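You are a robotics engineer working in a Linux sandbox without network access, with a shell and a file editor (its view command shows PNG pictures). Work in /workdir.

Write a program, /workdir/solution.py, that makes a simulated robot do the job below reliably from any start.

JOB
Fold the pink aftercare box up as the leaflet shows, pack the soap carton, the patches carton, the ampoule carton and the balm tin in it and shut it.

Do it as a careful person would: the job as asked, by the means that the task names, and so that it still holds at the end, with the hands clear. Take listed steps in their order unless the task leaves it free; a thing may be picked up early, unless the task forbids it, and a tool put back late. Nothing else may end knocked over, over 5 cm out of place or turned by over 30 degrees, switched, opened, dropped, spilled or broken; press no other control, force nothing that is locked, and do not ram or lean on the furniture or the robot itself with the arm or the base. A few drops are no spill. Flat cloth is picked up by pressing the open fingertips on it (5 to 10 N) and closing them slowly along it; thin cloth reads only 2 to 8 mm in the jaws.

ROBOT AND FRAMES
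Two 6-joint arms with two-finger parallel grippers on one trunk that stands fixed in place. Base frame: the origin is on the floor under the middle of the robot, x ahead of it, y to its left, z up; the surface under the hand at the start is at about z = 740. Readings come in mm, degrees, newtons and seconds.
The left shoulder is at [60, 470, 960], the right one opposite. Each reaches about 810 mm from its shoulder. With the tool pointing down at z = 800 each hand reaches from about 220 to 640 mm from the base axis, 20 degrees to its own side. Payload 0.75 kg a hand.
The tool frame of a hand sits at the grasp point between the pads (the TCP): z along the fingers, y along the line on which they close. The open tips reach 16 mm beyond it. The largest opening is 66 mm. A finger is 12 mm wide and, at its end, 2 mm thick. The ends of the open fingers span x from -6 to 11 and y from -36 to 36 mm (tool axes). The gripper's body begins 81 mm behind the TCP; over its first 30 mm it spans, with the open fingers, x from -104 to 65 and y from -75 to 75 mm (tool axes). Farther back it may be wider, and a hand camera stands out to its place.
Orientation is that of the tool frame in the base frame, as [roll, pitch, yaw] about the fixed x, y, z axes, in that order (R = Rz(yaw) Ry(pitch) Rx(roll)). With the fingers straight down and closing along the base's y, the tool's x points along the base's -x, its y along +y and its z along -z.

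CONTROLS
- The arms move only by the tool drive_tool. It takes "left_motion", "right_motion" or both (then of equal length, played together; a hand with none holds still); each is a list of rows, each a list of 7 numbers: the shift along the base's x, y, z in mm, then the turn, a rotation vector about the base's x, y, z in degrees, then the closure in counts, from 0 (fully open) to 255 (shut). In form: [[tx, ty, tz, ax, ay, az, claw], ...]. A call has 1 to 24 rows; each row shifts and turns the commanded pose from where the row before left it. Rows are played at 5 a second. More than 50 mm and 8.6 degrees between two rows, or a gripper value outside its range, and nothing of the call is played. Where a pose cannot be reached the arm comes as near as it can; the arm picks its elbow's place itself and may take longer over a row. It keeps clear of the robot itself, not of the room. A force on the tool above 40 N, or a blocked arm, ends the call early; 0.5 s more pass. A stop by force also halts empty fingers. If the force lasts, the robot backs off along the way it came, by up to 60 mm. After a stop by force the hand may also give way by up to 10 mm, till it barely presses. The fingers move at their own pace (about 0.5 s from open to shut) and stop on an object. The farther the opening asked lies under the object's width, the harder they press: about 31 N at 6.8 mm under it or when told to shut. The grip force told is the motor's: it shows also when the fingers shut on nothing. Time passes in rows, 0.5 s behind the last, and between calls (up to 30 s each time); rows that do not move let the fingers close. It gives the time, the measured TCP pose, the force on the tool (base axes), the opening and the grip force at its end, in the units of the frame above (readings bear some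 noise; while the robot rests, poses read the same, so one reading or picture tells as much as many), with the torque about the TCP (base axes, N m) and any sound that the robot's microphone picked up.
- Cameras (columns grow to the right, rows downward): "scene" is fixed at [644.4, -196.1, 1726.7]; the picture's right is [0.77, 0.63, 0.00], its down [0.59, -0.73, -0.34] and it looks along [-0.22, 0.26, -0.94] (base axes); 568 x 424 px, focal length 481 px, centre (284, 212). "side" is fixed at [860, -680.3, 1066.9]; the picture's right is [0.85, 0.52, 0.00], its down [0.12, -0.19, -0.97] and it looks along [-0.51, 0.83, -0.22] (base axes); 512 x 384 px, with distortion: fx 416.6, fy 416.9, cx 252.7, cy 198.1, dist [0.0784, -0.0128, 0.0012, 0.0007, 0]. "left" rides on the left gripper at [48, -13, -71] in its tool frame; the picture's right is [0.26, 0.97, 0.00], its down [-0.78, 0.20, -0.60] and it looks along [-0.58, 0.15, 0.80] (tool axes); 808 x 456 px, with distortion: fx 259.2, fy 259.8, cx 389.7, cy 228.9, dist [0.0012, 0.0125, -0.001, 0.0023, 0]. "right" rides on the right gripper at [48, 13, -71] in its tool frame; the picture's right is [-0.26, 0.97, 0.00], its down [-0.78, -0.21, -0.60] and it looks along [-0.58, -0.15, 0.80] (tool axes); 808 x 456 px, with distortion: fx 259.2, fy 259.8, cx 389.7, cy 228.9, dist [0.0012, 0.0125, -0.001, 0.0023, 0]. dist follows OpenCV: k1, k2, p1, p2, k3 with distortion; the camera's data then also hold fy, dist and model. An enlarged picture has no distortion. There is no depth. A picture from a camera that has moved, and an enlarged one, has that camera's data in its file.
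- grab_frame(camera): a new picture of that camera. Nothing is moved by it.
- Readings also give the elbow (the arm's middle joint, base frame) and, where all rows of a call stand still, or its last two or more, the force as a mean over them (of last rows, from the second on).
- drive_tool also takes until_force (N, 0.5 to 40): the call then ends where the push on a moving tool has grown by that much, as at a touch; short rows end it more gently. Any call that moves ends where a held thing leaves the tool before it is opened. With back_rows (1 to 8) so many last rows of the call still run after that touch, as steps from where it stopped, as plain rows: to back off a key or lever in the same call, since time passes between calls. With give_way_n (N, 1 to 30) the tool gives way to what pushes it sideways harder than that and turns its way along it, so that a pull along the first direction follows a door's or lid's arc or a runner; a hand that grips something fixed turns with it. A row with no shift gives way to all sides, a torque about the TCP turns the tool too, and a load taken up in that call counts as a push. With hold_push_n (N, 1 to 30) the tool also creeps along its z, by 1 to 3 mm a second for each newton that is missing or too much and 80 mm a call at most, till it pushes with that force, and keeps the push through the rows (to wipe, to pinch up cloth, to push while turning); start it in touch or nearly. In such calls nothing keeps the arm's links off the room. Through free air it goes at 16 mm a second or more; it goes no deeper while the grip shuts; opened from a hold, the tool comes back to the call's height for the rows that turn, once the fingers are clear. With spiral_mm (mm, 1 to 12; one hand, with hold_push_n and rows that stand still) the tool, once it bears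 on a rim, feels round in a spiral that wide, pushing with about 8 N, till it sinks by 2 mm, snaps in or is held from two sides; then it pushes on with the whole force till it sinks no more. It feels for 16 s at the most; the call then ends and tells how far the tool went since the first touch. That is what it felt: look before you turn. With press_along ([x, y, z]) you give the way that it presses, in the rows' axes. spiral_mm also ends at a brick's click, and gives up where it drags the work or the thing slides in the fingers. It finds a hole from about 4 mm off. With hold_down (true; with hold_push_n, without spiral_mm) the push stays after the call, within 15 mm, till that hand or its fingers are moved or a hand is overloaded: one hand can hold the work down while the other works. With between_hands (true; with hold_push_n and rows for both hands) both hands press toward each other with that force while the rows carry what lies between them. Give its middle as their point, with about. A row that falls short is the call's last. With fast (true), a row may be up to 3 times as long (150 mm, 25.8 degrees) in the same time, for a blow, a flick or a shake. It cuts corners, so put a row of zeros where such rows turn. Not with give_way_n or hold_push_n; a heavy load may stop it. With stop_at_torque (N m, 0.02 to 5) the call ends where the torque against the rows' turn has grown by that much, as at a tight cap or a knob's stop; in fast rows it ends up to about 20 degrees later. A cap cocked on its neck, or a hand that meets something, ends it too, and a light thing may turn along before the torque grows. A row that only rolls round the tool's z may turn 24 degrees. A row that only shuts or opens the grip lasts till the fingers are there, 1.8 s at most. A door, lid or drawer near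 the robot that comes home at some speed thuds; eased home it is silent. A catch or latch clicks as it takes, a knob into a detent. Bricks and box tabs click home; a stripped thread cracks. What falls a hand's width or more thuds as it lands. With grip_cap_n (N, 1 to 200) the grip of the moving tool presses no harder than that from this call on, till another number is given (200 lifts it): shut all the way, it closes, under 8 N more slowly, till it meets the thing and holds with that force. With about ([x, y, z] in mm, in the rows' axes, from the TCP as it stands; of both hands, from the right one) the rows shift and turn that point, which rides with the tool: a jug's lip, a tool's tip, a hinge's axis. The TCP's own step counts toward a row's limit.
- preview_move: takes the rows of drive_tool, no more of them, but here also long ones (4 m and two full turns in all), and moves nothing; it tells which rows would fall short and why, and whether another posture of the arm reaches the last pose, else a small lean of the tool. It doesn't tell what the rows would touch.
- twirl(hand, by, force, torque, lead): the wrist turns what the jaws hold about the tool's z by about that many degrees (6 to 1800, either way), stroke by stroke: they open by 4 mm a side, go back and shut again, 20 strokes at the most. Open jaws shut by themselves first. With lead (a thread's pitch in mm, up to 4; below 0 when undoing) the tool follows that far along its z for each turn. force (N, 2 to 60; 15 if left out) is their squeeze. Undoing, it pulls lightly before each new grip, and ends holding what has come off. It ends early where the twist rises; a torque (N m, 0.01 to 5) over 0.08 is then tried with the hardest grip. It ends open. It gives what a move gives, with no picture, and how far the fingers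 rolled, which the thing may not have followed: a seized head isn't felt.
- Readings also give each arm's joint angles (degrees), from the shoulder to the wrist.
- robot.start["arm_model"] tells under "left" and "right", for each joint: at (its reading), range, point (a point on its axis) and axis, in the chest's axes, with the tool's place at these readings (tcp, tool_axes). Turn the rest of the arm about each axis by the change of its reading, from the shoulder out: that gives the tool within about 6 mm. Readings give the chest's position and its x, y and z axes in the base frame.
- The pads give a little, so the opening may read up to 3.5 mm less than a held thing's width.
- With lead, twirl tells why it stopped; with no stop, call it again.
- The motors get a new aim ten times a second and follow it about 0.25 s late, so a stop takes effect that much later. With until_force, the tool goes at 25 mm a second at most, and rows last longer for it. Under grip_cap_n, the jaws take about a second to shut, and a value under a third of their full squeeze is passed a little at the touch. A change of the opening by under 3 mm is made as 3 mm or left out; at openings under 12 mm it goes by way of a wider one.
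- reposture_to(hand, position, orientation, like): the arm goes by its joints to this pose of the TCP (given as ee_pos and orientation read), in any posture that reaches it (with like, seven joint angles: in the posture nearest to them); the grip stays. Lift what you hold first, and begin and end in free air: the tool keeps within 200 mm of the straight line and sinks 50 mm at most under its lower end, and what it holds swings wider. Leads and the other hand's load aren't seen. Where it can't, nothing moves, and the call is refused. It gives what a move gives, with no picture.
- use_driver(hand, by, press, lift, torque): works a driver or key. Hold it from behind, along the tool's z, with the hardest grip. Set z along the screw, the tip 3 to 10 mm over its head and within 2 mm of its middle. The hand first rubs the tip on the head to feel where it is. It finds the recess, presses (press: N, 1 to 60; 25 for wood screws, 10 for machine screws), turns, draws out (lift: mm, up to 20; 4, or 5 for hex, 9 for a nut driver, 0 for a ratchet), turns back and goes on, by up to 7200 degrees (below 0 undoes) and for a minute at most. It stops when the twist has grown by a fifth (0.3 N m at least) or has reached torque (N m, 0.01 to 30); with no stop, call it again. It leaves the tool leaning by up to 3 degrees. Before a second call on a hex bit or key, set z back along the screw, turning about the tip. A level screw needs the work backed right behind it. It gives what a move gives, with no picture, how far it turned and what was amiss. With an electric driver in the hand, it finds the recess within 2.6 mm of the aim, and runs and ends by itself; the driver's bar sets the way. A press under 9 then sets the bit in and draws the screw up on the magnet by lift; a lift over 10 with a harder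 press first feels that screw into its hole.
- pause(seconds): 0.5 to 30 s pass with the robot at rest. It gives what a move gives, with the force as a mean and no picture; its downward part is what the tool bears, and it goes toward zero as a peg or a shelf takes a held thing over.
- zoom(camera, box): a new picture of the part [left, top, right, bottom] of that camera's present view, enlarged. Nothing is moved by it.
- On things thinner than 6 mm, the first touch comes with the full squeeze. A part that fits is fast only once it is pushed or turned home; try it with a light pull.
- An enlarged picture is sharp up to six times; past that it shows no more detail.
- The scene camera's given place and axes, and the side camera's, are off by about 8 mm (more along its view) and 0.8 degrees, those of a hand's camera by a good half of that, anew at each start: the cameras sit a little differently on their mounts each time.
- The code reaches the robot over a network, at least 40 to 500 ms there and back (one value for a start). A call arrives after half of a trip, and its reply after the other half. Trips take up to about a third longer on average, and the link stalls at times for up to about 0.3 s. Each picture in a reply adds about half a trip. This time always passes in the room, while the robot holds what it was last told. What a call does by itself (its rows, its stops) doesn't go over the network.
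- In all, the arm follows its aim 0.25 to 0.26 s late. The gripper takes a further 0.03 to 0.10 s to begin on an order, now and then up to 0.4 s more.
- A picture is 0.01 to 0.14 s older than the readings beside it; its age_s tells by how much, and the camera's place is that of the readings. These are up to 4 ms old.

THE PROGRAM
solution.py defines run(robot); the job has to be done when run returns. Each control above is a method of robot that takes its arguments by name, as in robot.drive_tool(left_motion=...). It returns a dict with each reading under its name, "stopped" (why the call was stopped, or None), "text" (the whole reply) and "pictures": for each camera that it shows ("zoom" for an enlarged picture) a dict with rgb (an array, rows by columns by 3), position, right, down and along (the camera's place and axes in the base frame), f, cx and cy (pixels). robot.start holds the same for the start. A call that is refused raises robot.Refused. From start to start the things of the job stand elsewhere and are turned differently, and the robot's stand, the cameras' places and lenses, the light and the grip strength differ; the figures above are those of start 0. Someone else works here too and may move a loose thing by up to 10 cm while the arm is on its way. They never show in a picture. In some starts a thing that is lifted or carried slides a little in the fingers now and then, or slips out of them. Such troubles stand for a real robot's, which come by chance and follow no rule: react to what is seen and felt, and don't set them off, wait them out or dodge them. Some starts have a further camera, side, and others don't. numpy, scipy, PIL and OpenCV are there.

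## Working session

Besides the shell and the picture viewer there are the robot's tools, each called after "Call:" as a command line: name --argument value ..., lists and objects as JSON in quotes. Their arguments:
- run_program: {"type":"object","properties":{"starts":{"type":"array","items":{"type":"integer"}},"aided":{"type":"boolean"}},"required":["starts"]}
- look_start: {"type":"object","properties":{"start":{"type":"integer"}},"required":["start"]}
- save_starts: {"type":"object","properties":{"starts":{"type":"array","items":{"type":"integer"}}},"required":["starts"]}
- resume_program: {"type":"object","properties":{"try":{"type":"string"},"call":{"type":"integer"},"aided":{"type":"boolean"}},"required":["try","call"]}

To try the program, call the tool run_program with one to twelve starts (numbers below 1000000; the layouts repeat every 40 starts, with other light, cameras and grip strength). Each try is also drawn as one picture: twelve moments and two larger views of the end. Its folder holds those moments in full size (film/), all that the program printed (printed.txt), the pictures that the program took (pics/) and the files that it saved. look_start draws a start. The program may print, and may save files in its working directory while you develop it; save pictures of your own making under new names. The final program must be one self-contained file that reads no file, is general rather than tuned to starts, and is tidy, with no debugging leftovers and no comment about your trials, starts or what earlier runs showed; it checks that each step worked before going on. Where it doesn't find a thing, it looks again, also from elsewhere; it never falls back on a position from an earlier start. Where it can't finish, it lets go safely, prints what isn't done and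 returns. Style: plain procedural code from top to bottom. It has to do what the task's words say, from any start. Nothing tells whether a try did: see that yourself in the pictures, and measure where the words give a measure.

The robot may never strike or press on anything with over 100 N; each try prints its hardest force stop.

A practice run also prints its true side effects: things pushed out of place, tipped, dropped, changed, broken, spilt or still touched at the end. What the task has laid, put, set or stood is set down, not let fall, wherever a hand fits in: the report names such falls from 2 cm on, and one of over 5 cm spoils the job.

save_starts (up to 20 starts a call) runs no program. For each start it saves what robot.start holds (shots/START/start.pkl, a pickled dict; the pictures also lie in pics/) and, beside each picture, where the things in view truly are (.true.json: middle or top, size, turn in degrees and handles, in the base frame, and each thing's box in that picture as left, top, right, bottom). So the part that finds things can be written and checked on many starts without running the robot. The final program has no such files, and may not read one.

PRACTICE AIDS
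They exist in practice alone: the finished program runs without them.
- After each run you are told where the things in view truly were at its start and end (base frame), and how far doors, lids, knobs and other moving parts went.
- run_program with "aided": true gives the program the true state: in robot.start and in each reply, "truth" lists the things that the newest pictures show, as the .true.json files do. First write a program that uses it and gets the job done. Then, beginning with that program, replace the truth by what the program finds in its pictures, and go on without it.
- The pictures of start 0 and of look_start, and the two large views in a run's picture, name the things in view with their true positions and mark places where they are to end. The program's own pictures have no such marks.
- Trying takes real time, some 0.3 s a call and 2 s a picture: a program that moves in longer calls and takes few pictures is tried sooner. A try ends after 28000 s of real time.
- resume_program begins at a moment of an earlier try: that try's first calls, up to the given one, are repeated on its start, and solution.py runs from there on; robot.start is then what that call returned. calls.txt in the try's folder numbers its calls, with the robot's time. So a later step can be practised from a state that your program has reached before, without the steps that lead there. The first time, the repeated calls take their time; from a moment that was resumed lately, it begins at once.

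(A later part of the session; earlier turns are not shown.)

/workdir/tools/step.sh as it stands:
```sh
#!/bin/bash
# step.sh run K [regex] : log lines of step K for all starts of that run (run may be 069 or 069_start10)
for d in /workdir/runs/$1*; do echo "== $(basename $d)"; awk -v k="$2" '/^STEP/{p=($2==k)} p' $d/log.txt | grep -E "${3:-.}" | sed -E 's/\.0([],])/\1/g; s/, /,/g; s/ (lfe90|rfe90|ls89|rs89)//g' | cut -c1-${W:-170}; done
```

```bash
cd /workdir && cat prog/g_back.py prog/i_pack.py prog/j_shut.py; cat tools/dbg.py
```

```text
# ---------------------------------------------------------------- the back wall and the lid

def hold_front():
    """The right hand takes the box by its doubled front wall."""
    approach('right', lambda: wall_pose(130, width=OPEN))
    go(right=wall_pose(80, width=30))
    go(60, right=wall_pose(22, width=30))
    go(30, cap=14, right=[wall_pose(22, squeeze=SHUT)] * 5)
    if not 4 < reading('right', 'gripper_width') < 13:
        raise Trouble('the front wall is not in the hand')


def carry(x, y, yaw, down=12):
    """Slides the held box to this place, and holds it down there."""
    go(30, right=wall_pose(22, squeeze=SHUT))
    state['box'] = flat_frame(x, y, yaw)
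    go(40, right=[wall_pose(22, squeeze=SHUT), wall_pose(22, down, squeeze=SHUT)])


def let_front_go():
    go(30, right=wall_pose(22, squeeze=SHUT))
    go(60, right=[wall_pose(22, width=30)] * 4 + [wall_pose(85, width=30)])
    resync('right')


def shift_box(x, y, yaw, leeway):
    """Moves the box, once its front wall stands, unless it lies about here already."""
    if box_shift(flat_frame(x, y, yaw)) > leeway:
        park('left')
        hold_front()
        carry(x, y, yaw, 0)
        let_front_go()
        park('right')


def fold_back_ears():
    park('left')
    hold_front()
    carry(364, 106, -18)
    fold_ear('left back ear')
    fold_ear('right back ear')
    let_front_go()
    park('right')


def fold_wings():
    for name in ('right wing', 'left wing'):
        fold_flat(name, 88, lambda: shift_box(364, 106, -18, 25), 5)


def fold_flap():
    """The flap is creased only part of the way: its spring against the front wall keeps the lid shut."""
    fold_flat('flap', 52, lambda: shift_box(364, 106, -18, 25))


def lid_point(wall, total, r, out=0):
    """The point r along the lid and that far off its middle plane, on the outside."""
    return np.array([0, 66.5, 1.2]) + 51 * slope(wall) + r * slope(total) + out * slope(total - 90)


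def lid_angles():
    return state['angles']['back wall'], state['angles']['back wall'] + state['angles']['lid']


LID_STAGES = [{'back wall': wall, 'lid': lid} for wall, lid in (
    (0, 0), (10, 8), (18, 14), (27, 15), (35, 16), (35, 30), (45, 20), (48, 40), (52, 52), (60, 60), (75, 80), (88, 92))]


def look_at_lid(still=False):
    approach('left', lambda: pose((-40, 170, 250), lean(15, -5), (-1, 0, 0), OPEN), LID_STAGES + around('flap', 10), still)


def lift_lid():
    """The left hand lifts the lid by its flap, so far that it stays off the table."""
    def at(total, width, out=0, squeeze=0):
        way = 0.87 * total + state['angles']['flap']
        tip = lid_point(0.58 * total, total, 123.2) + (24 + out) * slope(way)
        return pose(tip, -slope(way - 0.1 * total), (-1, 0, 0), width, squeeze=squeeze)

    start = lid_angles()[1]
    travel('left', at(start, 30, 70))
    go(60, left=at(start, 30))
    go(30, cap=15, left=[at(start, 3, squeeze=SHUT)] * 2)
    go(60, left=[at(total, 3, squeeze=SHUT) for total in np.linspace(start, 66, 8)])
    wait(4)
    go(60, left=[at(total, 3, squeeze=SHUT) for total in np.linspace(66, 35, 4)])
    go(60, left=[at(35, 30)] * 4 + [at(35, 30, 60)])
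    resync('left')
    state['angles'].update({'back wall': 18.0, 'lid': 14.0})


def push_lid_up():
    """The shut fingers of the left hand get under the lid, and push it up till the back wall stands."""
    wall, start = lid_angles()

    def at(total, push=0, off=(0, 0, 0)):
        tilt = np.clip(113 - total, 22, 48)
        out = 1.2 + max(0, 38 * np.tan(np.radians(108 - tilt - total))) * (total < 100)
        across = slope(-tilt)
        tip = lid_point(np.interp(total, (start, 108), (wall, 64)), total, np.interp(total, (100, 150), (85, 92)), out)
        tip += 5 * across * np.sign(across @ slope(total - 90))
        return pose(tip + off, lean(0, -tilt), (0, -1, 0), push=push * slope(total + 90))

    behind = 45 * slope(max(start, 35) - 15) + (0, 15, 0)
    rise('left', 220)
    travel('left', at(start, off=behind + 110 * UP))
    go(left=[at(start, off=behind - 5 * UP), at(start, off=8 * slope(start - 90))])
    go(50, left=[at(total, 1.5) for total in np.linspace(start, 108, 8)])
    wait(5)
    go(60, left=[at(total) for total in (95, 80, 65, 55)] + [at(55, off=(0, 55, 20)), at(55, off=(0, 55, 120))])
    resync('left')
    state['angles'].update({'back wall': 35.0, 'lid': 16.0})


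def raise_back():
    """Creases the back wall and the lid, which then stand half open."""
    park('left')
    hold_front()
    carry(364, 106, -18)
    for _ in range(5):
        look_at_lid()
        wall, total = lid_angles()
        if wall > 27 and total > 42:
            park('left')
            carry(*PACKING_PLACE, 0)
            return let_front_go()
        lift_lid() if total < 24 else push_lid_up()
    raise Trouble('the back wall does not come up')


# ---------------------------------------------------------------- packing

PACKING_PLACE = (318, 30, -46)
SEARCH_SPOTS = [(520, -85), (420, 0), (600, -170), (600, 20), (400, -140), (300, 90)]
# forward lean, sideways lean and roll for looks at an item
ITEM_VIEWS = [(22, 0, 0), (32, 0, 0), (6, 0, 0), (-10, 0, 0), (15, 25, 0), (15, -25, 0)]


def item_views(point, distance):
    """Takes the right hand to each of its slanting views of this point that it can reach."""
    for view in ITEM_VIEWS:
        target = facing_pose('right', point, distance, *view)
        if within_reach('right', target):
            travel('right', target)
            yield


def see_item(name):
    """Looks at an item from near, where it was last seen."""
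    return name in state['items'] and any(
        look_for(name, state['items'][name][1], 110) for _ in islice(item_views(state['items'][name][1], 190), 2))


def find_item(name):
    """Looks for an item where it was last seen, and then all round."""
    rise('right', 90)
    if see_item(name):
        return
    for x, y in SEARCH_SPOTS:
        spot = np.array([x, y, TABLE])
        if any(look_for(name, spot, 170) for _ in islice(item_views(spot, 300), 1)) and see_item(name):
            return
    raise Trouble(f'the {name} is not to be seen')


def grip_pose(name, frame, up=0, gap=0, press=0):
    """The fingers stand on either side of an item that lies at this frame, with a gap of so much in all."""
    size, tilt = ITEMS[name].size, ITEMS[name].tilt
    across = (0, -1, 0) if name == TIN else (-1, 0, 0)
    return pose((0, 0, 8 + up), lean(0, tilt), across, min(OPEN, size[1] + gap), push=-press * UP, frame=frame)


def pick_up(name):
    """Takes an item by its long sides. Returns whether it is in the hand."""
    travel('right', grip_pose(name, state['items'][name], 50, OPEN))
    if not still_there(name):
        return False
    frame = state['items'][name]
    go(70, right=[grip_pose(name, frame, 20, 16), grip_pose(name, frame, 0, 16)])
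    # a finger that has come down on something leaves the hand too high
    if off_aim('right')[2] < 4.5:
        go(60, cap=10, right=[grip_pose(name, frame)._replace(squeeze=SHUT)] * 5)
        if abs(reading('right', 'gripper_width') - ITEMS[name].size[1]) < 5:
            arms['right']['holds'] = name
            return True
    go(60, right=[grip_pose(name, frame, 0, 16)] * 3 + [grip_pose(name, frame, 80, 16)])
    return False


def set_down(frame):
    """Lowers the held item till it rests at this frame, and lets it go."""
    name = arms['right']['holds']
    go(60, right=grip_pose(name, frame, 8))
    go(20, right=grip_pose(name, frame, press=2))
    arms['right']['holds'] = None
    state['items'][name] = frame
    go(40, right=[grip_pose(name, frame, gap=4)] * 4)
    go(60, right=grip_pose(name, frame, 75, 4))
    resync('right')


def rake_plan(name):
    """The way in which an item has to be pulled, square to one of its sides, and how far, to come within reach."""
    R, t = state['items'][name]
    way = min((sign * R[:, axis] for sign in (1, -1) for axis in (0, 1)), key=lambda way: way @ outward_at(t))
    for pull in range(0, 200, 5):
        if within_reach('right', grip_pose(name, (R, t + pull * way))):
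            break
    return way, pull + 10 * (pull > 0)


def in_the_way(name, point, way, pull):
    """Whether something at this point would hinder pulling the item so, or gripping it afterward."""
    offset = point - state['items'][name][1]
    return abs(offset @ np.cross(UP, way)) < 68 and 0 < offset @ way < pull + 62


def move_aside(other, name, way, pull):
    """Moves the other item out of the way, to where one was taken from before."""
    free = [frame for frame in state['vacated'] if not in_the_way(name, frame[1], way, pull)
            and all(np.linalg.norm(frame[1] - t) > 70 for _, t in state['items'].values())]
    if not free or rake_plan(other)[1] > 0:
        return False
    find_item(other)
    if pick_up(other):
        R, t = free[-1]
        goal = item_frame(other, t, yaw_of(R))
        go(60, right=[grip_pose(other, state['items'][other], 12), grip_pose(other, goal, 12)])
        set_down(goal)
    return True


def rake(name, way, pull):
    """The slanting fingers bear on the item's far upper edge, and pull it nearer."""
    (R, t), size = state['items'][name], ITEMS[name].size
    depth = 35 if name == TIN else np.abs(way @ R) @ size
    start = t + size[2] * UP - way * (depth / 2 + 11)
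    reach = start - SHOULDER['right']

    def at(pulled, up=0, press=0):
        tilt = np.degrees(np.arcsin(np.clip((np.linalg.norm(reach[:2]) - pulled / 2 - 578) / 221, 0.3, 0.8)))
        tip = start + pulled * way + UP * (up - 11 / np.tan(np.radians(tilt + 18)))
        return pose(tip, sind(tilt) * outward_at(start) - cosd(tilt) * UP, way, 24, push=-press * UP, frame=BASE)

    travel('right', at(0, 50)._replace(width=OPEN))
    if not still_there(name):
        return
    go(right=at(0, 14))
    go(20, right=[at(0), at(0, press=3)])
    go(50, right=[at(pulled, press=3) for pulled in np.linspace(0, pull, 6)[1:]])
    go(40, right=[at(pull), at(pull - 6, 15)])
    go(right=at(pull - 6, 70))
    state['items'][name] = R, t + pull * way


def place_in_box(name):
    return state['box'][0], in_base(state['box'], (*ITEMS[name].place, CARD))


def packed(name):
    """Whether the item was last seen lying on the floor of the box, clear of where the wings and the flap go."""
    R, t = state['items'][name]
    middle = (t - state['box'][1]) @ state['box'][0]
    half = np.full(2, 23) if name == TIN else np.abs(state['box'][0].T @ R)[:2, :2] @ ITEMS[name].size[:2] / 2
    return middle[2] < 5 and np.all(np.abs(middle[:2] - (0, 2)) + half < (78, 55))


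def put_in_box(name):
    """Carries the held item over the wall and sets it down in its place."""
    origin = state['items'][name]
    go(80, right=grip_pose(name, origin, 72 + TABLE - origin[1][2]))
    approach('right', lambda: grip_pose(name, place_in_box(name), 72))
    go(right=grip_pose(name, place_in_box(name), 62))
    set_down(place_in_box(name))
    state['vacated'].append(origin)


def bring_nearer(name):
    """Pulls an item toward the robot, unless another has to be moved out of its way first."""
    way, pull = rake_plan(name)
    hindering = [other for other, (_, t) in state['items'].items() if other != name and in_the_way(name, t, way, pull)]
    if not any(move_aside(other, name, way, pull) for other in hindering):
        rake(name, way, pull)


def pack(name):
    """Puts one item in the box, and pulls it nearer first if it lies beyond the reach of an upright hand."""
    for _ in range(12):
        shift_box(*PACKING_PLACE, 25)
        find_item(name)
        if packed(name):
            return
        try:
            if rake_plan(name)[1] > 0:
                bring_nearer(name)
            elif pick_up(name):
                put_in_box(name)
                if still_there(name) and packed(name):
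                    return
        except Slip as slip:
            print(f'Trying again: {slip}')
    raise Trouble(f'the {name} does not get into the box')


def find_items():
    park('left')
    for name in ITEMS:
        find_item(name)


# ---------------------------------------------------------------- shutting the lid

SHUTTING_PLACE = (365, 85, -42)
SHUT_LID = {'back wall': 88.0, 'lid': 92.0, 'flap': 87.0, 'left wing': 90.0, 'right wing': 90.0,
            'left back ear': 90.0, 'right back ear': 90.0}


def corner_pose(total, wall=90, push=0, off=(0, 0, 0)):
    """The left hand's front finger lies on the lid, and its rear one comes to stand behind the back wall."""
    tilt = np.interp(total, (50, 100, 143, 160, 180), (40, 46, 51, 41, 28))
    r = np.interp(total, (95, 135), (85, 48))
    out = 2.5 + max(0, (123 - r) * np.tan(np.radians(115 - tilt - total))) * (total < 100)
    width = min(OPEN, (68.5 - lid_point(90, max(total, 137), 48, 2.5)[1]) / cosd(tilt))
    return pose(lid_point(wall, total, r, out) + off, lean(0, -tilt), (-1, 0, 0), width, -1, push * slope(total + 90))


def front_pose(y, z):
    return pose((0, y, z), lean(0, 30), (0, -1, 0), 24)


def tuck_pose(total, flap, out=0, r=30, push=0):
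    """The right hand's tips lie against the flap, r from its crease."""
    inward = slope(total + flap + 90)
    tip = lid_point(90, total, 123.2) + r * slope(total + flap) - (1.2 + out) * inward
    tip -= 5 * slope(30) * np.clip(inward @ slope(30) / 0.3, -1, 1)
    return pose(tip, lean(0, 30), (0, -1, 0), 24, push=push * inward)


def swing_lid_over():
    """The right hand keeps the box from sliding while the left pushes the lid over, and holds it there."""
    wall, start = lid_angles()
    rise('left', 220)
    travel('left', corner_pose(start, wall, off=(0, 32, 100)))
    travel('right', front_pose(-95, 100))
    go(right=front_pose(-90, 34))
    go(30, right=front_pose(-73, 34))
    go(left=[corner_pose(start, wall, off=(0, 32, 5)), corner_pose(start, wall, off=8 * slope(start - 90))])
    go(50, left=[corner_pose(total, np.interp(total, (start, 110, 130), (wall, 78, 90)), 1.5)
                 for total in (start, 60, 70, 80, 90, 100, 110, 120, 130, 137, 143) if total >= start])


def tuck_flap():
    """The right hand bends the flap and guides it in behind the front wall; the left then presses the lid home."""
    flap = state['angles']['flap']
    go(right=[front_pose(-115, 50), tuck_pose(143, flap, 30, 70), tuck_pose(143, flap, 20)])
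    go(40, right=[tuck_pose(143, now, push=max(0, now - flap) / 12) for now in np.linspace(flap, 100, 5)])
    stages = [(150, 148, 104, 30), (156, 153, 108, 30), (161, 158, 109, 30), (165, 162, 106, 28), (169, 166, 102, 22)]
    play({'left': commands_for('left', [corner_pose(total, push=4) for total, _, _, _ in stages], 200, rows=2),
          'right': commands_for('right', [tuck_pose(total, now, r=r, push=5) for _, total, now, r in stages], 200, rows=2)})
    go(60, right=[tuck_pose(166, 102, 15, 22), tuck_pose(166, 102, 50, 0)])
    go(30, left=[corner_pose(total, push=5) for total in (172, 176, 180)] + [corner_pose(182, push=12)])
    wait(4)
    go(30, left=[corner_pose(180), corner_pose(180, off=(0, 5, 30))])
    go(left=corner_pose(180, off=(0, 5, 150)))
    state['angles'].update(SHUT_LID)


def shut_lid():
    for _ in range(4):
        shift_box(*SHUTTING_PLACE, 15)
        approach('right', lambda: front_pose(-110, 130)._replace(width=OPEN))
        park('right')
        look_at_lid(still=True)
        swing_lid_over()
        tuck_flap()
        park('right')
        wait(5)
        look_at_lid()
        if lid_angles()[1] > 172:
            return park('left')
    raise Trouble('the lid does not stay shut')
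# ---- dev harness
import pickle,sys,base64,zlib
DBG=dict(n=0,truth=[],looks=[]); FIRST,LAST,BLOB=0,99,{}; WATCH=True
SHORT={n:''.join(w[0] for w in n.split()) for n in NAMES[1:]}; SHORT.update(lid='lid',flap='fl')
def LOG(*a): print(*a,file=open('log.txt','a'))
def r1(v,k=1): return np.round(np.asarray(v,float),k).tolist()
def truth_of(T):
    out={}
    for t in T or []:
        n=t['name'].replace('pink aftercare box ','').replace('lid wing','wing').replace('lid flap','flap')
        if 'now' in t and n in SHORT: out[n]=t['now']
        elif t['name']=='pink aftercare box': out['box']=t
        elif t['name'].endswith(('carton','tin','board')): out[t['name'].split()[0]]=t
    return out
class Spy:
    def __init__(s,r): s.r=r; s.start=r.start; s.Refused=r.Refused
    def __getattr__(s,k):
        def f(**kw):
            DBG['n']+=1
            try: z=getattr(s.r,k)(**kw)
            except s.Refused as e: LOG('  REFUSED',DBG['n'],str(e)[:150]); raise
            if z.get('pictures'):
                DBG['truth']=truth_of(z.get('truth')); DBG['pic']=DBG['n']
                if 'heard' in z.get('text',''): LOG('  HEARD in picture',DBG['n'])
            else:
                o=[l[:130] for l in z.get('text','').split('\n') if l and not l.startswith(('clock','left_','right_','chest','truth','left joints','right joints')) and 'left the tool' not in l]
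                o=[l for l in o if not l.startswith('stops so far')]
                if o: LOG('  TEXT',DBG['n'],o[:2])
                if 'box' in state and 'aim' in arms.get('right',{}):
                    state['readings']=z; f=sys._getframe(1)
                    while f.f_code.co_name in('go','play','wait','set_command','resync','go'): f=f.f_back
                    hs=[h for h in HANDS if h+'_motion' in kw] or HANDS
                    for h in hs:
                        if k=='drive_tool' and not z['stopped'] and np.linalg.norm(chain(arms[h]['model'],arms[h]['command'])[0]-arms[h]['sent'][0])<.01: pickle.dump(dict(n=DBG['n'],hand=h,fn=f.f_code.co_name,adrift=arms[h]['adrift'],command=arms[h]['command'],way=arms[h]['way'],load=arms[h]['aim'].load,read=read_joints(h),holds=arms[h]['holds']),open('servo.pkl','ab'))
                    _print(DBG['n'],f.f_code.co_name,'STOP'*bool(z['stopped']),*[f"{h[0]} {r1(tip_now(h))} off {r1((chain(arms[h]['model'],true_joints(h))[0]-arms[h]['aim'].p)@state['box'][0])} F {r1(reading(h,'wrist_force')@state['box'][0],0)} w {reading(h,'gripper_width')}/{arms[h]['aim'].width:.0f} g {reading(h,'grip_force')}" for h in hs],file=open('trace.txt','a'))
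            return z
        return f
def peek(tag='',zoom=None,size=150):
    """truth from the fixed cameras, and maybe a close side picture"""
    if not WATCH or DBG.get('dry'): return
    T={}
    for cam in ('side',) if 'side' in DBG['cams'] else ('scene',):
        sd=DBG['cams'][cam]; d=in_base(state['box'],np.array(zoom or (0,40,30),float))-sd['position']; D=d@sd['along']; u=sd['f']*(d@sd['right'])/D+sd['cx']; v=sd['f']*(d@sd['down'])/D+sd['cy']; w=(size if zoom else 260)*sd['f']/D
        state['robot'].zoom(camera=cam,box=[max(0,int(u-w)),max(0,int(v-w*.75)),min(sd['size'][1],int(u+w)),min(sd['size'][0],int(v+w*.75))]); T.update(DBG['truth'])
    b=T.get('box'); LOG('   ~',tag,DBG['n'],' '.join(f'{SHORT[k]}{v:.0f}' for k,v in T.items() if k in SHORT and abs(v)>2),b and r1(b['centre'][:2]+[b['yaw'],b['tilt']],0))
_see_box,_look,_hand_view=see_box,look,hand_view
def see_box(view,doubt,*a):
    fit=DBG['fit']=_see_box(view,doubt,*a); DBG['searches']+=1; return fit
def look(hand,doubt=(),still=False):
    rec=dict(hand=hand,doubt=doubt,box=state['box'],angles=dict(state['angles']),estimate=state['estimate'].copy(),mount=arms[hand]['mount'],model=arms[hand]['model'],calibrated=state['calibrated'],covariance=state['covariance'].copy(),still=still)
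    DBG['searches']=0; ok=_look(hand,doubt,still); fit=DBG['fit']; T=DBG['truth']; b=T.get('box')
    rec.update(n=DBG['pic'],truth=T,ok=ok,readings={k:v for k,v in state['readings'].items() if k.startswith(hand)}); DBG['looks'].append(rec); pickle.dump(DBG['looks'],open('looks.pkl','wb'))
    f=sys._getframe(1)
    while f.f_code.co_name in('approach','<genexpr>','<lambda>','wrapped','look_at_panel','look_at_front','look_at_lid'): f=f.f_back
    A=fit['angles']; show=[k for k in A if any(k in g for g in doubt) or abs(A[k]-T.get(k,A[k]))>5]
    if rec['calibrated'] or not ok: LOG(' look',DBG['pic'],f.f_code.co_name,hand[0],'' if ok else 'FAILED',['','','direct','wide'][DBG['searches']],f"{fit['found']}/{fit['share']:.2f}/{fit['sure']:.1f}",r1([*state['box'][1][:2],yaw_of(state['box'][0])],0),
        'err',b and r1([*(state['box'][1][:2]-b['centre'][:2]),yaw_of(state['box'][0])-b['yaw']],0),'nudge',r1(abs(state['estimate'][NUDGES[hand]]).max()),' '.join(f"{SHORT[k]}={A[k]:.0f}({T.get(k,np.nan):.0f})" for k in show))
    return ok
def logged(name,after=None):
    g=globals()[name]
    def wrapped(*a,**k):
        r=g(*a,**k); LOG('  ',name,DBG['n'],*[r1(x) if isinstance(x,float) else x for x in a if isinstance(x,(str,int,float))],'->',r1(r) if isinstance(r,float) else r if isinstance(r,(bool,int)) else '',after(*a) if after else ''); return r
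    globals()[name]=wrapped
_fit_item,_look_for=fit_item,look_for; DBG['items']=[]
def fit_item(view,name,near,span):
    r=_fit_item(view,name,near,span)
    if span>6: DBG['ifit']=r
    return r
def look_for(name,near,span):
    ok=_look_for(name,near,span); p,m,most,col=DBG['ifit']; T=DBG['truth']; t=T.get(name.split()[0]); f=sys._getframe(1)
    while f.f_code.co_name in('still_there','<genexpr>','wrapped'): f=f.f_back
    DBG['items'].append(dict(tag=f.f_code.co_name+' '+name,name=name,near=near,span=span,n=DBG['pic'],truth=T,box=state['box'],angles=dict(state['angles']),estimate=state['estimate'].copy(),mount=arms['right']['mount'],model=arms['right']['model'],readings={k:x for k,x in state['readings'].items() if k.startswith('right')})); pickle.dump(DBG['items'],open('items.pkl','wb'))
    LOG(' item',DBG['pic'],f.f_code.co_name,name[:4],'' if ok else 'FAILED',f'{m:.0f}/{most:.0f}/{col:.0f}','in box',r1((p[:3]-UP*ITEMS[name].size[2]/2-state['box'][1])@state['box'][0],0),'err',t and r1([*(p[:3]-t['centre']),(p[5]-t['yaw']+90)%180-90 if name!=TIN else 0],0),t and t['tilt'] or '')
    return ok
for n_ in ('pick_up','rake','move_aside','swing_lid_over','tuck_flap','shut_on_edge','catch_edge','bend_panel','slide_blank','roll_front','press_tabs_home','lift_lid','push_lid_up'): logged(n_)
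_wait=wait
def wait(s):
    _wait(s)
    if s>=2: peek(sys._getframe(1).f_code.co_name)
_print=print
def print(*a,**k):
    if 'file' in k: return _print(*a,**k)
    LOG('PRINT',DBG['n'],*a); _print(*a)
def mark(k):
    pickle.dump((k,DBG['n'],DBG['cams'],{a:b for a,b in state.items() if a not in('robot','readings')},{h:{a:(tuple(b) if a=='aim' else b) for a,b in arms[h].items()} for h in HANDS},{a:b for a,b in state['readings'].items() if a!='pictures'}),open(f'st_{k}.pkl','wb'))
def run(robot):
    robot=Spy(robot); first=FIRST
    if BLOB:
        first,DBG['n'],DBG['cams'],s,a,r=pickle.loads(zlib.decompress(base64.b64decode(BLOB[min(BLOB,key=lambda k:np.abs(np.array(k)-np.r_[robot.start['left_ee_pos'],robot.start['right_ee_pos']]).sum())]))); state.update({'guesses':(),**s},robot=robot,readings=r); arms.update(a)
        for h in HANDS: arms[h]['aim']=Pose(*arms[h]['aim']); arms[h].setdefault('last',(*arms[h]['sent'],0)); arms[h]['adrift']=True
    else:
        DBG['cams']={c:{**{k:v for k,v in p.items() if k!='rgb'},'size':p['rgb'].shape} for c,p in robot.start['pictures'].items()}; start_up(robot)
    for k,(name,step) in list(enumerate(STEPS))[first:LAST+1]:
        LOG('STEP',k,name,'call',DBG['n'],'t',round(state['readings']['clock'])); mark(k)
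        if not attempt(name,step): LOG('GAVE UP'); return
        if k==0: LOG('  offsets',r1(state['estimate'][:12]))
    LOG('END call',DBG['n'],'t',round(state['readings']['clock'])); mark(k+1); peek('end')
```

```bash
cd /workdir && cat prog/h_items.py; cat tools/build.py; tools/step.sh 069_start14 12 | head -60
```

```text
# ---------------------------------------------------------------- seeing the items

# size; hue of the sides (logs of green over red and of blue over green); how far across the top
# has that hue too; place in the box; lean of the hand that holds it
Item = namedtuple('Item', 'size hue band place tilt')
TIN = 'balm tin'
ITEMS = {'soap carton': Item((62, 42, 20), (0.07, -0.4), 0, (-37, 26), 7),
         'patches carton': Item((66, 46, 18), (0.3, -0.02), 14, (37, 25), 7),
         'ampoule carton': Item((70, 30, 19), (-0.1, -0.17), 31, (37, -22), 0),
         TIN: Item((46, 46, 18), (-0.33, -0.78), 0, (-34, -22), 10)}
BOARD = 8.0   # the thickness of the board on which the items are laid out


def outward_at(point):
    return unit((point - SHOULDER['right']) * (1, 1, 0))


def item_frame(name, t, yaw):
    """The frame under an item's middle, its y pointing away from the right shoulder as well as its shape allows."""
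    R, outward = turned(UP, yaw), outward_at(t)
    if name == TIN:
        return np.array([np.cross(outward, UP), outward, UP]).T, t
    return (R if R[:, 1] @ outward > 0 else R @ turned(UP, 180)), t


def item_edges(name):
    """Points along the borders of an item's faces, from its middle; its rounded edges make it look a little smaller.

    For each: its place, the way into the face, the face's normal, whether the face is dark, and whether the next one is.
    """
    size, band = np.array(ITEMS[name].size) / 2 - (0.45, 0.45, 0.2), ITEMS[name].band
    up, edges = size * UP, []
    if name == TIN:
        for out in (np.array([cosd(a), sind(a), 0]) for a in range(0, 360, 15)):
            edges += [(21.8 * out - up, UP, out, True, False), (19.8 * out + up, -out, UP, False, True),
                      (22.5 * out + up, -out, UP, True, True)]
    else:
        for out in (np.array([cosd(a), sind(a), 0]) for a in range(0, 360, 90)):
            along = np.cross(UP, out)
            middle, half = out * size, np.abs(along) @ size
            for point in np.linspace(middle - (half - 4) * along, middle + (half - 4) * along, int(half / 4)):
                dark = point[1] + size[1] < band
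                edges += [(point - up, UP, out, True, False), (point + up, -UP, out, True, dark),
                          (point + up, -out, UP, dark, True)]
            edges += [(middle + end * half * along + level * up, -end * along, out, True, True)
                      for end in (1, -1) for level in (-0.4, 0.4)]
    return [np.array(column) for column in zip(*edges)]


ITEM_EDGES = {name: item_edges(name) for name in ITEMS}


def item_maps(view, name):
    """Maps of the picture: the channel in which the item's sides are darkest, blue, and how like them each pixel is."""
    red, green, blue = np.moveaxis(cv2.GaussianBlur(view['rgb'].astype(np.float32), (0, 0), 0.7) + 1, 2, 0)
    hue = cv2.GaussianBlur(np.log(np.dstack([green / red, blue / green])), (0, 0), 0.8)
    shade = blue if name == TIN else red
    bright = cv2.blur(cv2.dilate(cv2.blur(green, (5, 5)), np.ones((41, 41), np.uint8)), (31, 31))
    like = np.clip(2 - np.linalg.norm((hue - ITEMS[name].hue) * (1, 0.6), axis=2) / 0.1, 0, 1)
    dark = np.clip(((0.5 if name == 'ampoule carton' else 0.75) - shade / bright) / 0.15, 0, 1)
    return shade / bright, blue / bright, like * dark * view['clear']


def item_match(view, maps, name, poses, step, thin=1):
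    """How well the item's edges show at each pose (middle, roll, pitch, yaw), this many mm to either side of them.

    Returns the sum of the matches, the most it could be, and the part of it that has the item's colour.
    """
    shade, blue, like = maps
    point, inward, normal, dark, next_dark = (column[::thin] for column in ITEM_EDGES[name])
    turns = view['R'].T @ Rotation.from_euler('xyz', poses[:, 3:], degrees=True).as_matrix()
    point, inward, normal = ((vectors @ turns.transpose(0, 2, 1)).reshape(-1, 3) for vectors in (point, inward, normal))
    point += np.repeat((poses[:, :3] - view['t']) @ view['R'], len(dark), 0)
    dark, next_dark, distance = np.tile(dark, len(poses)), np.tile(next_dark, len(poses)), np.linalg.norm(point, axis=1)
    weight = np.clip((-(point * normal).sum(1) / distance - 0.1) / 0.15, 0, 1) * np.where(dark, 1, 0.7)
    weight *= 1 - (dark & next_dark) * np.clip((point * inward).sum(1) / distance / 0.05, 0, 1)
    use, match, coloured = weight > 0, np.zeros(len(weight)), np.zeros(len(weight))
    pixels, inside, across = edge_normals(view, point[use], np.cross(inward[use], normal[use]), inward[use])
    across *= (view['f'] / distance[use])[:, None]
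    within, beyond = pixels + step * across, pixels - step * across
    weight[use] *= inside & (sample(view['clear'], within) > 0.99) & (sample(view['clear'], beyond) > 0.99)
    darker = np.tanh((sample(shade, beyond) - sample(shade, within)) / 0.25)
    paler = np.tanh((sample(blue, within) - sample(blue, beyond)) / 0.12)
    likeness = sample(like, pixels + 1.7 * across) if step > 1 else 1
    match[use] = np.where(dark[use], darker * (0.3 + 0.7 * likeness) - 0.3 * (1 - likeness), paler)
    coloured[use] = dark[use] * darker * likeness
    return [(weight * part).reshape(len(poses), -1).sum(1) for part in (match, 1, coloured)]


def fit_item(view, name, near, span):
    """The pose, this far round a point, at which the item shows best, and how well it matches there."""
    def scores(poses, step, thin=1):
        match, most, _ = item_match(view, maps, name, poses, step, thin)
        off_level = np.abs(poses[:, 2] - level) - BOARD / 2
        return match - 0.15 * most - 0.15 * np.hypot(poses[:, 3], poses[:, 4]) - 0.1 * np.maximum(off_level, 0)

    maps, level = item_maps(view, name), TABLE + BOARD / 2 + ITEMS[name].size[2] / 2
    offsets = np.arange(-span, span + 1, 3)
    places = np.array([(near[0] + x, near[1] + y, level + 1) for x in offsets for y in offsets])
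    pixels, inside = to_pixels(view, (places - view['t']) @ view['R'])
    colour = sample(cv2.GaussianBlur(maps[2], (0, 0), view['f'] * 22 / np.linalg.norm(near - view['t'])), pixels)
    places = places[np.argsort(-colour * inside)[:900]]
    yaws = [0] if name == TIN else range(0, 360 if 0 < ITEMS[name].band < 30 else 180, 9)
    poses = np.array([(*place, 0, 0, yaw) for yaw in yaws for place in places])
    score = np.concatenate([scores(part, 2.2, 2) for part in np.array_split(poses, len(yaws))])
    # the best poses are varied at random, less and less, and the best of those kept
    random = np.random.default_rng(0)
    for spread, step in zip(np.geomspace(2, 0.3, 9), (2, 2, 1.6, 1.6, 1.3, 1.3, 0.9, 0.9, 0.9)):
        poses = np.repeat(poses[np.argsort(-score)[:12]], 40, 0)
        change = spread * random.normal(size=poses.shape) * (0.8, 0.8, 2, 1.5, 1.5, 1.5) * (random.random(poses.shape) < 0.6)
        sight = poses[:, :3] - view['t']
        change[:, :2] += change[:, 2:3] * sight[:, :2] / sight[:, 2:]
        poses = poses + change
        score = scores(poses, step)
    best = poses[np.argsort(-score)[:12]].mean(0, keepdims=True)
    return best[0], *np.ravel(item_match(view, maps, name, best, 1.5))


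def look_for(name, near, span):
    """Looks for an item this far round a point, with the right hand's camera. Returns whether it is there."""
    wait(0.5)
    view = hand_view('right')
    fit, match, most, coloured = fit_item(view, name, near, span)
    if match < max(8, 0.3 * most):
        return False
    rivals = [fit_item(view, other, fit[:3], 6) for other in ITEMS if other != name]
    if any(rival[1] + rival[3] > match + coloured for rival in rivals):
        return False
    state['items'][name] = item_frame(name, fit[:3] - UP * ITEMS[name].size[2] / 2, fit[5])
    return True


def still_there(name):
    """Looks from where the hand is whether an item lies where it was last seen, and refines its place."""
    before = state['items'][name]
    if look_for(name, before[1], 42) and np.linalg.norm((state['items'][name][1] - before[1])[:2]) < 8:
        return True
    state['items'][name] = before
    return False
# usage: build.py [final] [last=N] [from=runs/X/st_K.pkl] [nowatch] [extra.py ...] -> solution.py
import sys,glob,zlib,base64,pickle
src=''.join(open(f).read() for f in sorted(glob.glob('/workdir/prog/[a-z]_*.py'))); A=sys.argv[1:]
if 'final' not in A:
    src+='\n'+open('/workdir/tools/dbg.py').read()
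    for a in A:
        if a.startswith('last='): src+='LAST=%s\n'%a[5:]
        elif a=='nowatch': src+='WATCH=False\n'
        elif a.startswith('from='): b=open(a[5:],'rb').read(); s=pickle.loads(b); src+='BLOB[%r]=%r\n'%(tuple(s[5]['left_ee_pos']+s[5]['right_ee_pos']),base64.b64encode(zlib.compress(b))); print(a,'resume at call',s[1])
        else: src+=open(a).read()
open('/workdir/solution.py','w').write(src)
== 069_start14
STEP 12 pack the patches carton call 832 t 1626
 item 835 see_item patc  20/42/15 in box [282,152,8] err [1,0,-0,1] 
 item 838 see_item balm  24/39/8 in box [268,44,6] err [2,1,-2,0] 
 item 841 pick_up balm  23/37/9 in box [269,45,6] err [2,1,-2,0] 
   pick_up 843 balm tin -> True 
   move_aside 848 balm tin patches carton 95 -> True 
 item 851 see_item patc  21/42/15 in box [282,153,7] err [1,1,-1,1] 
 item 854 rake patc FAILED 8/8/0 in box [288,161,8] err [11,2,0,-1] 
   rake 854 patches carton 95 ->  
 item 858 see_item patc  21/42/15 in box [282,152,8] err [1,1,-0,1] 
 item 861 rake patc FAILED 7/8/0 in box [284,153,7] err [3,-0,-1,1] 
   rake 861 patches carton 90 ->  
 item 865 see_item patc  20/42/15 in box [282,152,8] err [1,1,-0,1] 
 item 868 rake patc FAILED 8/8/0 in box [287,161,8] err [11,3,0,-0] 
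   rake 868 patches carton 95 ->  
 item 872 see_item patc  20/42/15 in box [282,152,7] err [1,0,-1,1] 
 item 875 rake patc FAILED 8/8/0 in box [284,153,7] err [3,0,-1,-0] 
   rake 875 patches carton 95 ->  
 item 879 see_item patc  20/42/15 in box [282,153,7] err [1,1,-1,1] 
 item 882 rake patc FAILED 8/8/0 in box [288,162,7] err [12,3,-1,1] 
   rake 882 patches carton 95 ->  
 item 886 see_item patc  20/42/15 in box [282,152,8] err [0,0,0,2] 
 item 889 rake patc  8/9/0 in box [286,159,10] err [8,3,2,-0] 
   rake 889 patches carton 90 ->  
 item 893 see_item patc  21/42/16 in box [281,152,8] err [0,1,0,1] 
 item 896 rake patc  8/9/0 in box [285,160,10] err [9,3,2,-1] 
   rake 896 patches carton 95 ->  
 item 900 see_item patc  20/42/15 in box [282,152,8] err [1,1,-0,1] 
 item 903 rake patc  8/9/0 in box [286,159,10] err [8,3,2,-1] 
   rake 903 patches carton 95 ->  
 item 907 see_item patc  21/42/16 in box [282,153,8] err [1,1,-0,1] 
 item 910 rake patc FAILED 8/8/0 in box [289,164,6] err [14,3,-2,1] 
   rake 910 patches carton 95 ->  
 item 914 see_item patc  20/42/15 in box [282,153,7] err [1,1,-1,1] 
 item 917 rake patc FAILED 8/8/0 in box [288,162,7] err [13,3,-1,1] 
   rake 917 patches carton 95 ->  
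 item 921 see_item patc  20/42/15 in box [282,152,9] err [0,0,1,1] 
 item 924 rake patc FAILED 8/8/0 in box [288,162,7] err [12,2,-1,1] 
   rake 924 patches carton 90 ->  
PRINT 924 Could not pack the patches carton: the patches carton does not get into the box
 look 932 find_box l   244/0.99/0.5 [308,17,-47] err [-12,-10,-1] nudge 0.2 bw=30(39) lid=11(0) fl=49(52)
 item 935 see_item patc  20/42/15 in box [281,175,7] err [1,1,-1,1] 
 item 938 rake patc FAILED 8/8/0 in box [283,176,7] err [3,-0,-1,1] 
   rake 938 patches carton 95 ->  
 item 942 see_item patc  20/42/15 in box [281,175,8] err [1,1,-0,1] 
 item 945 rake patc FAILED 8/8/0 in box [286,184,8] err [10,3,0,-0] 
   rake 945 patches carton 95 ->  
 item 949 see_item patc  20/42/15 in box [281,174,8] err [0,0,0,1] 
 item 952 rake patc  8/9/0 in box [284,181,11] err [8,3,3,0] 
   rake 957 patches carton 90 ->  
 item 961 see_item patc  21/42/16 in box [273,86,8] err [0,1,0,0] 
 item 964 pick_up patc  12/20/3 in box [273,88,5] err [2,2,-3,-1] 
   pick_up 966 patches carton -> True 
 look 970 put_in_box r FAILED wide 3/0.06/7.1 [308,17,-47] err [-12,-10,-1] nudge 0.0 bw=30(39)
  TEXT 971 ['right hand out of reach,approached as far as the arm can: row 1 (row 1: the arm would meet the other arm; short by 9.0 mm and 0.0']
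 look 975 find_box r FAILED wide 27/0.25/4.3 [308,17,-47] err [-12,-10,-1] nudge 0.0 
 look 978 find_box r FAILED wide 6/0.18/5.6 [308,17,-47] err [-12,-10,-1] nudge 0.0 lid=11(0)
 look 981 find_box r   110/0.71/1.6 [319,29,-46] err [-1,2,-0] nudge 0.3 lid=11(0)
 look 985 put_in_box r FAILED wide 1/0.04/8.0 [319,29,-46] err [-74,-41,20] nudge 0.0 bw=30(38)
```

```bash
cd /workdir && for s in 14 15 19; do tools/step.sh 069_start$s 11 | cut -c1-170; done; tools/step.sh 069_start15 12 | cut -c1-170| grep -v "rake\|see_item" | head -30;  tools/step.sh 069_start19 12 | cut -c1-170| head -40
```

```text
== 069_start14
STEP 11 pack the soap carton call 809 t 1589
 item 812 see_item soap  28/35/16 in box [173,59,7] err [1,1,-1,1] 
 item 815 pick_up soap  16/23/3 in box [172,60,8] err [2,2,0,-0] 
   pick_up 817 soap carton -> True 
 look 821 put_in_box r   120/0.94/0.5 [322,28,-46] err [2,2,0] nudge 0.4 
 item 828 pack soap  14/20/0 in box [-35,25,6] err [2,2,3,-0] 
 item 832 see_item soap  16/35/2 in box [-34,24,4] err [1,1,1,1] 
== 069_start15
STEP 11 pack the soap carton call 678 t 1566
 item 681 see_item soap  28/35/15 in box [164,43,8] err [-6,-2,0,0] 
 item 684 pick_up soap  14/17/0 in box [163,43,7] err [-6,-2,-1,1] 
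   pick_up 686 soap carton -> True 
 look 690 put_in_box r   76/0.92/0.8 [316,28,-46] err [-6,-1,-0] nudge 0.1 wt=81(88)
 item 697 pack soap  14/17/0 in box [-38,24,5] err [-6,-0,2,-1] 
 item 701 see_item soap  15/35/2 in box [-36,22,5] err [-6,-4,2,0] 
== 069_start19
STEP 11 pack the soap carton call 707 t 1422
 item 710 see_item soap  27/35/15 in box [189,10,7] err [-0,3,-1,-0] 
 item 713 pick_up soap  12/17/0 in box [188,10,7] err [-1,3,-1,2] 
   pick_up 715 soap carton -> True 
 look 719 put_in_box r   80/0.88/0.7 [321,23,-46] err [1,0,1] nudge 0.4 lid=6(-0)
 item 726 pack soap  14/17/0 in box [-34,23,2] err [-1,1,-1,2] 
== 069_start15
STEP 12 pack the patches carton call 701 t 1612
 item 710 pick_up balm  26/37/11 in box [258,15,5] err [-4,-1,-3,0] 
   pick_up 712 balm tin -> True 
   move_aside 717 balm tin patches carton 50 -> True 
 item 736 pick_up patc FAILED 10/20/2 in box [273,68,12] err [-7,0,4,1] 
   pick_up 736 patches carton -> False 
 item 743 pick_up patc  11/22/3 in box [274,69,6] err [-5,-0,-2,-1] 
   pick_up 745 patches carton -> True 
 look 749 put_in_box r FAILED wide 0/0.00/inf [316,28,-46] err [-6,-1,-0] nudge 0.0 wt=81(88)
 look 754 find_box r FAILED wide 4/0.06/8.0 [316,28,-46] err [-6,-1,-0] nudge 0.0 wt=81(88)
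 look 757 find_box r FAILED wide 0/0.00/8.0 [316,28,-46] err [-6,-1,-0] nudge 0.0 wt=81(88)
 look 761 find_box r FAILED wide 0/0.00/8.0 [316,28,-46] err [-6,-1,-0] nudge 0.0 wt=81(88)
 look 764 find_box r FAILED wide 15/0.18/4.4 [316,28,-46] err [-6,-1,-0] nudge 0.0 wt=81(88)
PRINT 764 Could not pack the patches carton: the box is not to be seen
 look 777 find_box l   242/0.98/0.5 [312,21,-46] err [-10,-8,-0] nudge 0.2 wt=81(88) bw=32(39) lid=9(0) fl=51(54)
 item 783 pick_up patc FAILED 11/20/2 in box [271,72,11] err [-7,-0,3,1] 
   pick_up 783 patches carton -> False 
 item 790 pick_up patc  12/22/3 in box [272,74,6] err [-5,-0,-2,-1] 
   pick_up 792 patches carton -> True 
 look 796 put_in_box r FAILED wide 6/0.33/3.7 [312,21,-46] err [-10,-8,-0] nudge 0.0 wt=81(88) bw=32(39)
  TEXT 797 ['right hand out of reach,approached as far as the arm can: row 1 (row 1: the arm would meet the other arm; short by 10.0 mm and 0.']
 look 801 find_box r  direct 119/0.76/1.0 [316,25,-45] err [-6,-4,1] nudge 0.4 wt=81(88)
 look 805 put_in_box r FAILED wide 8/0.17/3.0 [316,25,-45] err [-6,-4,1] nudge 0.0 wt=81(88) bw=33(39)
 look 810 find_box r  direct 113/0.76/1.3 [316,25,-46] err [-6,-4,0] nudge 0.3 wt=81(88)
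 look 814 put_in_box r FAILED wide 2/0.05/7.6 [316,25,-46] err [-6,-4,0] nudge 0.0 wt=81(88) bw=33(39)
 look 819 find_box r   110/0.80/1.1 [316,24,-46] err [-6,-5,0] nudge 0.2 wt=81(88)
 look 823 put_in_box r FAILED wide 2/0.07/8.0 [316,24,-46] err [-6,-5,0] nudge 0.0 wt=81(88) bw=34(39)
 look 828 find_box r   114/0.80/1.2 [315,25,-46] err [-7,-4,-0] nudge 0.2 wt=81(88)
PRINT 828 Could not pack the patches carton: the box is not to be seen from near
== 069_start19
STEP 12 pack the patches carton call 726 t 1451
 item 730 see_item patc  15/42/10 in box [276,127,9] err [-1,1,1,-0] 
 item 733 see_item balm  23/39/7 in box [282,18,7] err [-0,2,-1,0] 
 item 736 pick_up balm  23/37/9 in box [282,18,5] err [0,2,-3,0] 
   pick_up 738 balm tin -> True 
   move_aside 743 balm tin patches carton 65 -> True 
 item 747 see_item patc  14/42/10 in box [276,127,7] err [-0,1,-1,-0] 
 item 750 rake patc  8/8/0 in box [277,128,7] err [0,1,-1,-0] 
   rake 755 patches carton 65 ->  
 item 759 see_item patc  15/38/9 in box [280,62,10] err [-2,1,2,1] 
 item 762 pick_up patc  12/20/3 in box [280,64,6] err [0,2,-2,-0] 
   pick_up 764 patches carton -> True 
 look 768 put_in_box r FAILED wide 0/0.00/inf [321,23,-46] err [1,0,-0] nudge 0.0 lid=6(-0)
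 look 773 find_box r FAILED wide 3/0.05/8.0 [321,23,-46] err [1,0,-0] nudge 0.0 
 look 776 find_box r FAILED wide 12/0.14/5.5 [321,23,-46] err [1,0,-0] nudge 0.0 lid=5(-0)
 look 780 find_box r FAILED wide 0/0.00/8.0 [321,23,-46] err [1,0,-0] nudge 0.0 lid=6(-0)
 look 783 find_box r FAILED wide 27/0.21/3.6 [321,23,-46] err [1,0,-0] nudge 0.0 
PRINT 783 Could not pack the patches carton: the box is not to be seen
 look 795 find_box l   226/0.94/0.6 [326,24,-45] err [6,1,1] nudge 0.3 bw=36(39) lid=3(-0) fl=48(49)
 item 798 see_item patc  15/38/9 in box [280,50,8] err [-2,2,0,0] 
 item 801 pick_up patc  12/21/3 in box [280,51,7] err [-1,3,-1,-1] 
   pick_up 803 patches carton -> True 
 look 807 put_in_box r FAILED wide 0/0.00/8.0 [326,24,-45] err [6,1,1] nudge 0.0 
  TEXT 808 ['right hand out of reach,approached as far as the arm can: row 1 (row 1: the arm would meet the other arm; short by 8.0 mm and 0.0']
 look 812 find_box r FAILED wide 43/0.33/5.8 [326,24,-45] err [6,1,1] nudge 0.0 
 look 815 find_box r FAILED wide 0/0.00/8.0 [326,24,-45] err [6,1,1] nudge 0.0 
 look 819 find_box r FAILED wide 71/0.42/3.9 [326,24,-45] err [6,1,1] nudge 0.0 
  TEXT 820 ["right hand out of reach,approached as far as the arm can: row 4 (row 4: the arm would meet the robot's body; short by 4.0 mm and "]
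 look 822 find_box r   175/0.88/2.4 [314,21,-47] err [-6,-2,-1] nudge 0.1 
  TEXT 823 ['right hand out of reach,approached as far as the arm can: row 20 (row 20: the arm would meet the other arm; short by 5.0 mm and 4']
  TEXT 824 ['right hand out of reach,approached as far as the arm can: row 1 (row 1: the arm would meet the other arm; short by 5.0 mm and 4.0']
 look 826 put_in_box r   57/0.84/1.2 [319,26,-47] err [0,3,-1] nudge 0.1 
  TEXT 827 ['right hand out of reach,approached as far as the arm can: row 1 (row 1: the arm would meet the other arm; short by 12.0 mm and 0.']
  TEXT 828 ['stopped in row 5 (right hand): the force on the tool passed its limit at 48 N (the readings are from after the stop); the commande']
PRINT 828 Could not pack the patches carton: stopped in row 5 (right hand): the force on the tool passed its limit at 48 N (the readings are from after the stop); the com
  TEXT 830 ['right hand out of reach,approached as far as the arm can: row 1 (row 1: the arm would meet the other arm; short by 32.0 mm and 1.']
  REFUSED 831 it found no way there; nothing moved
GAVE UP
```

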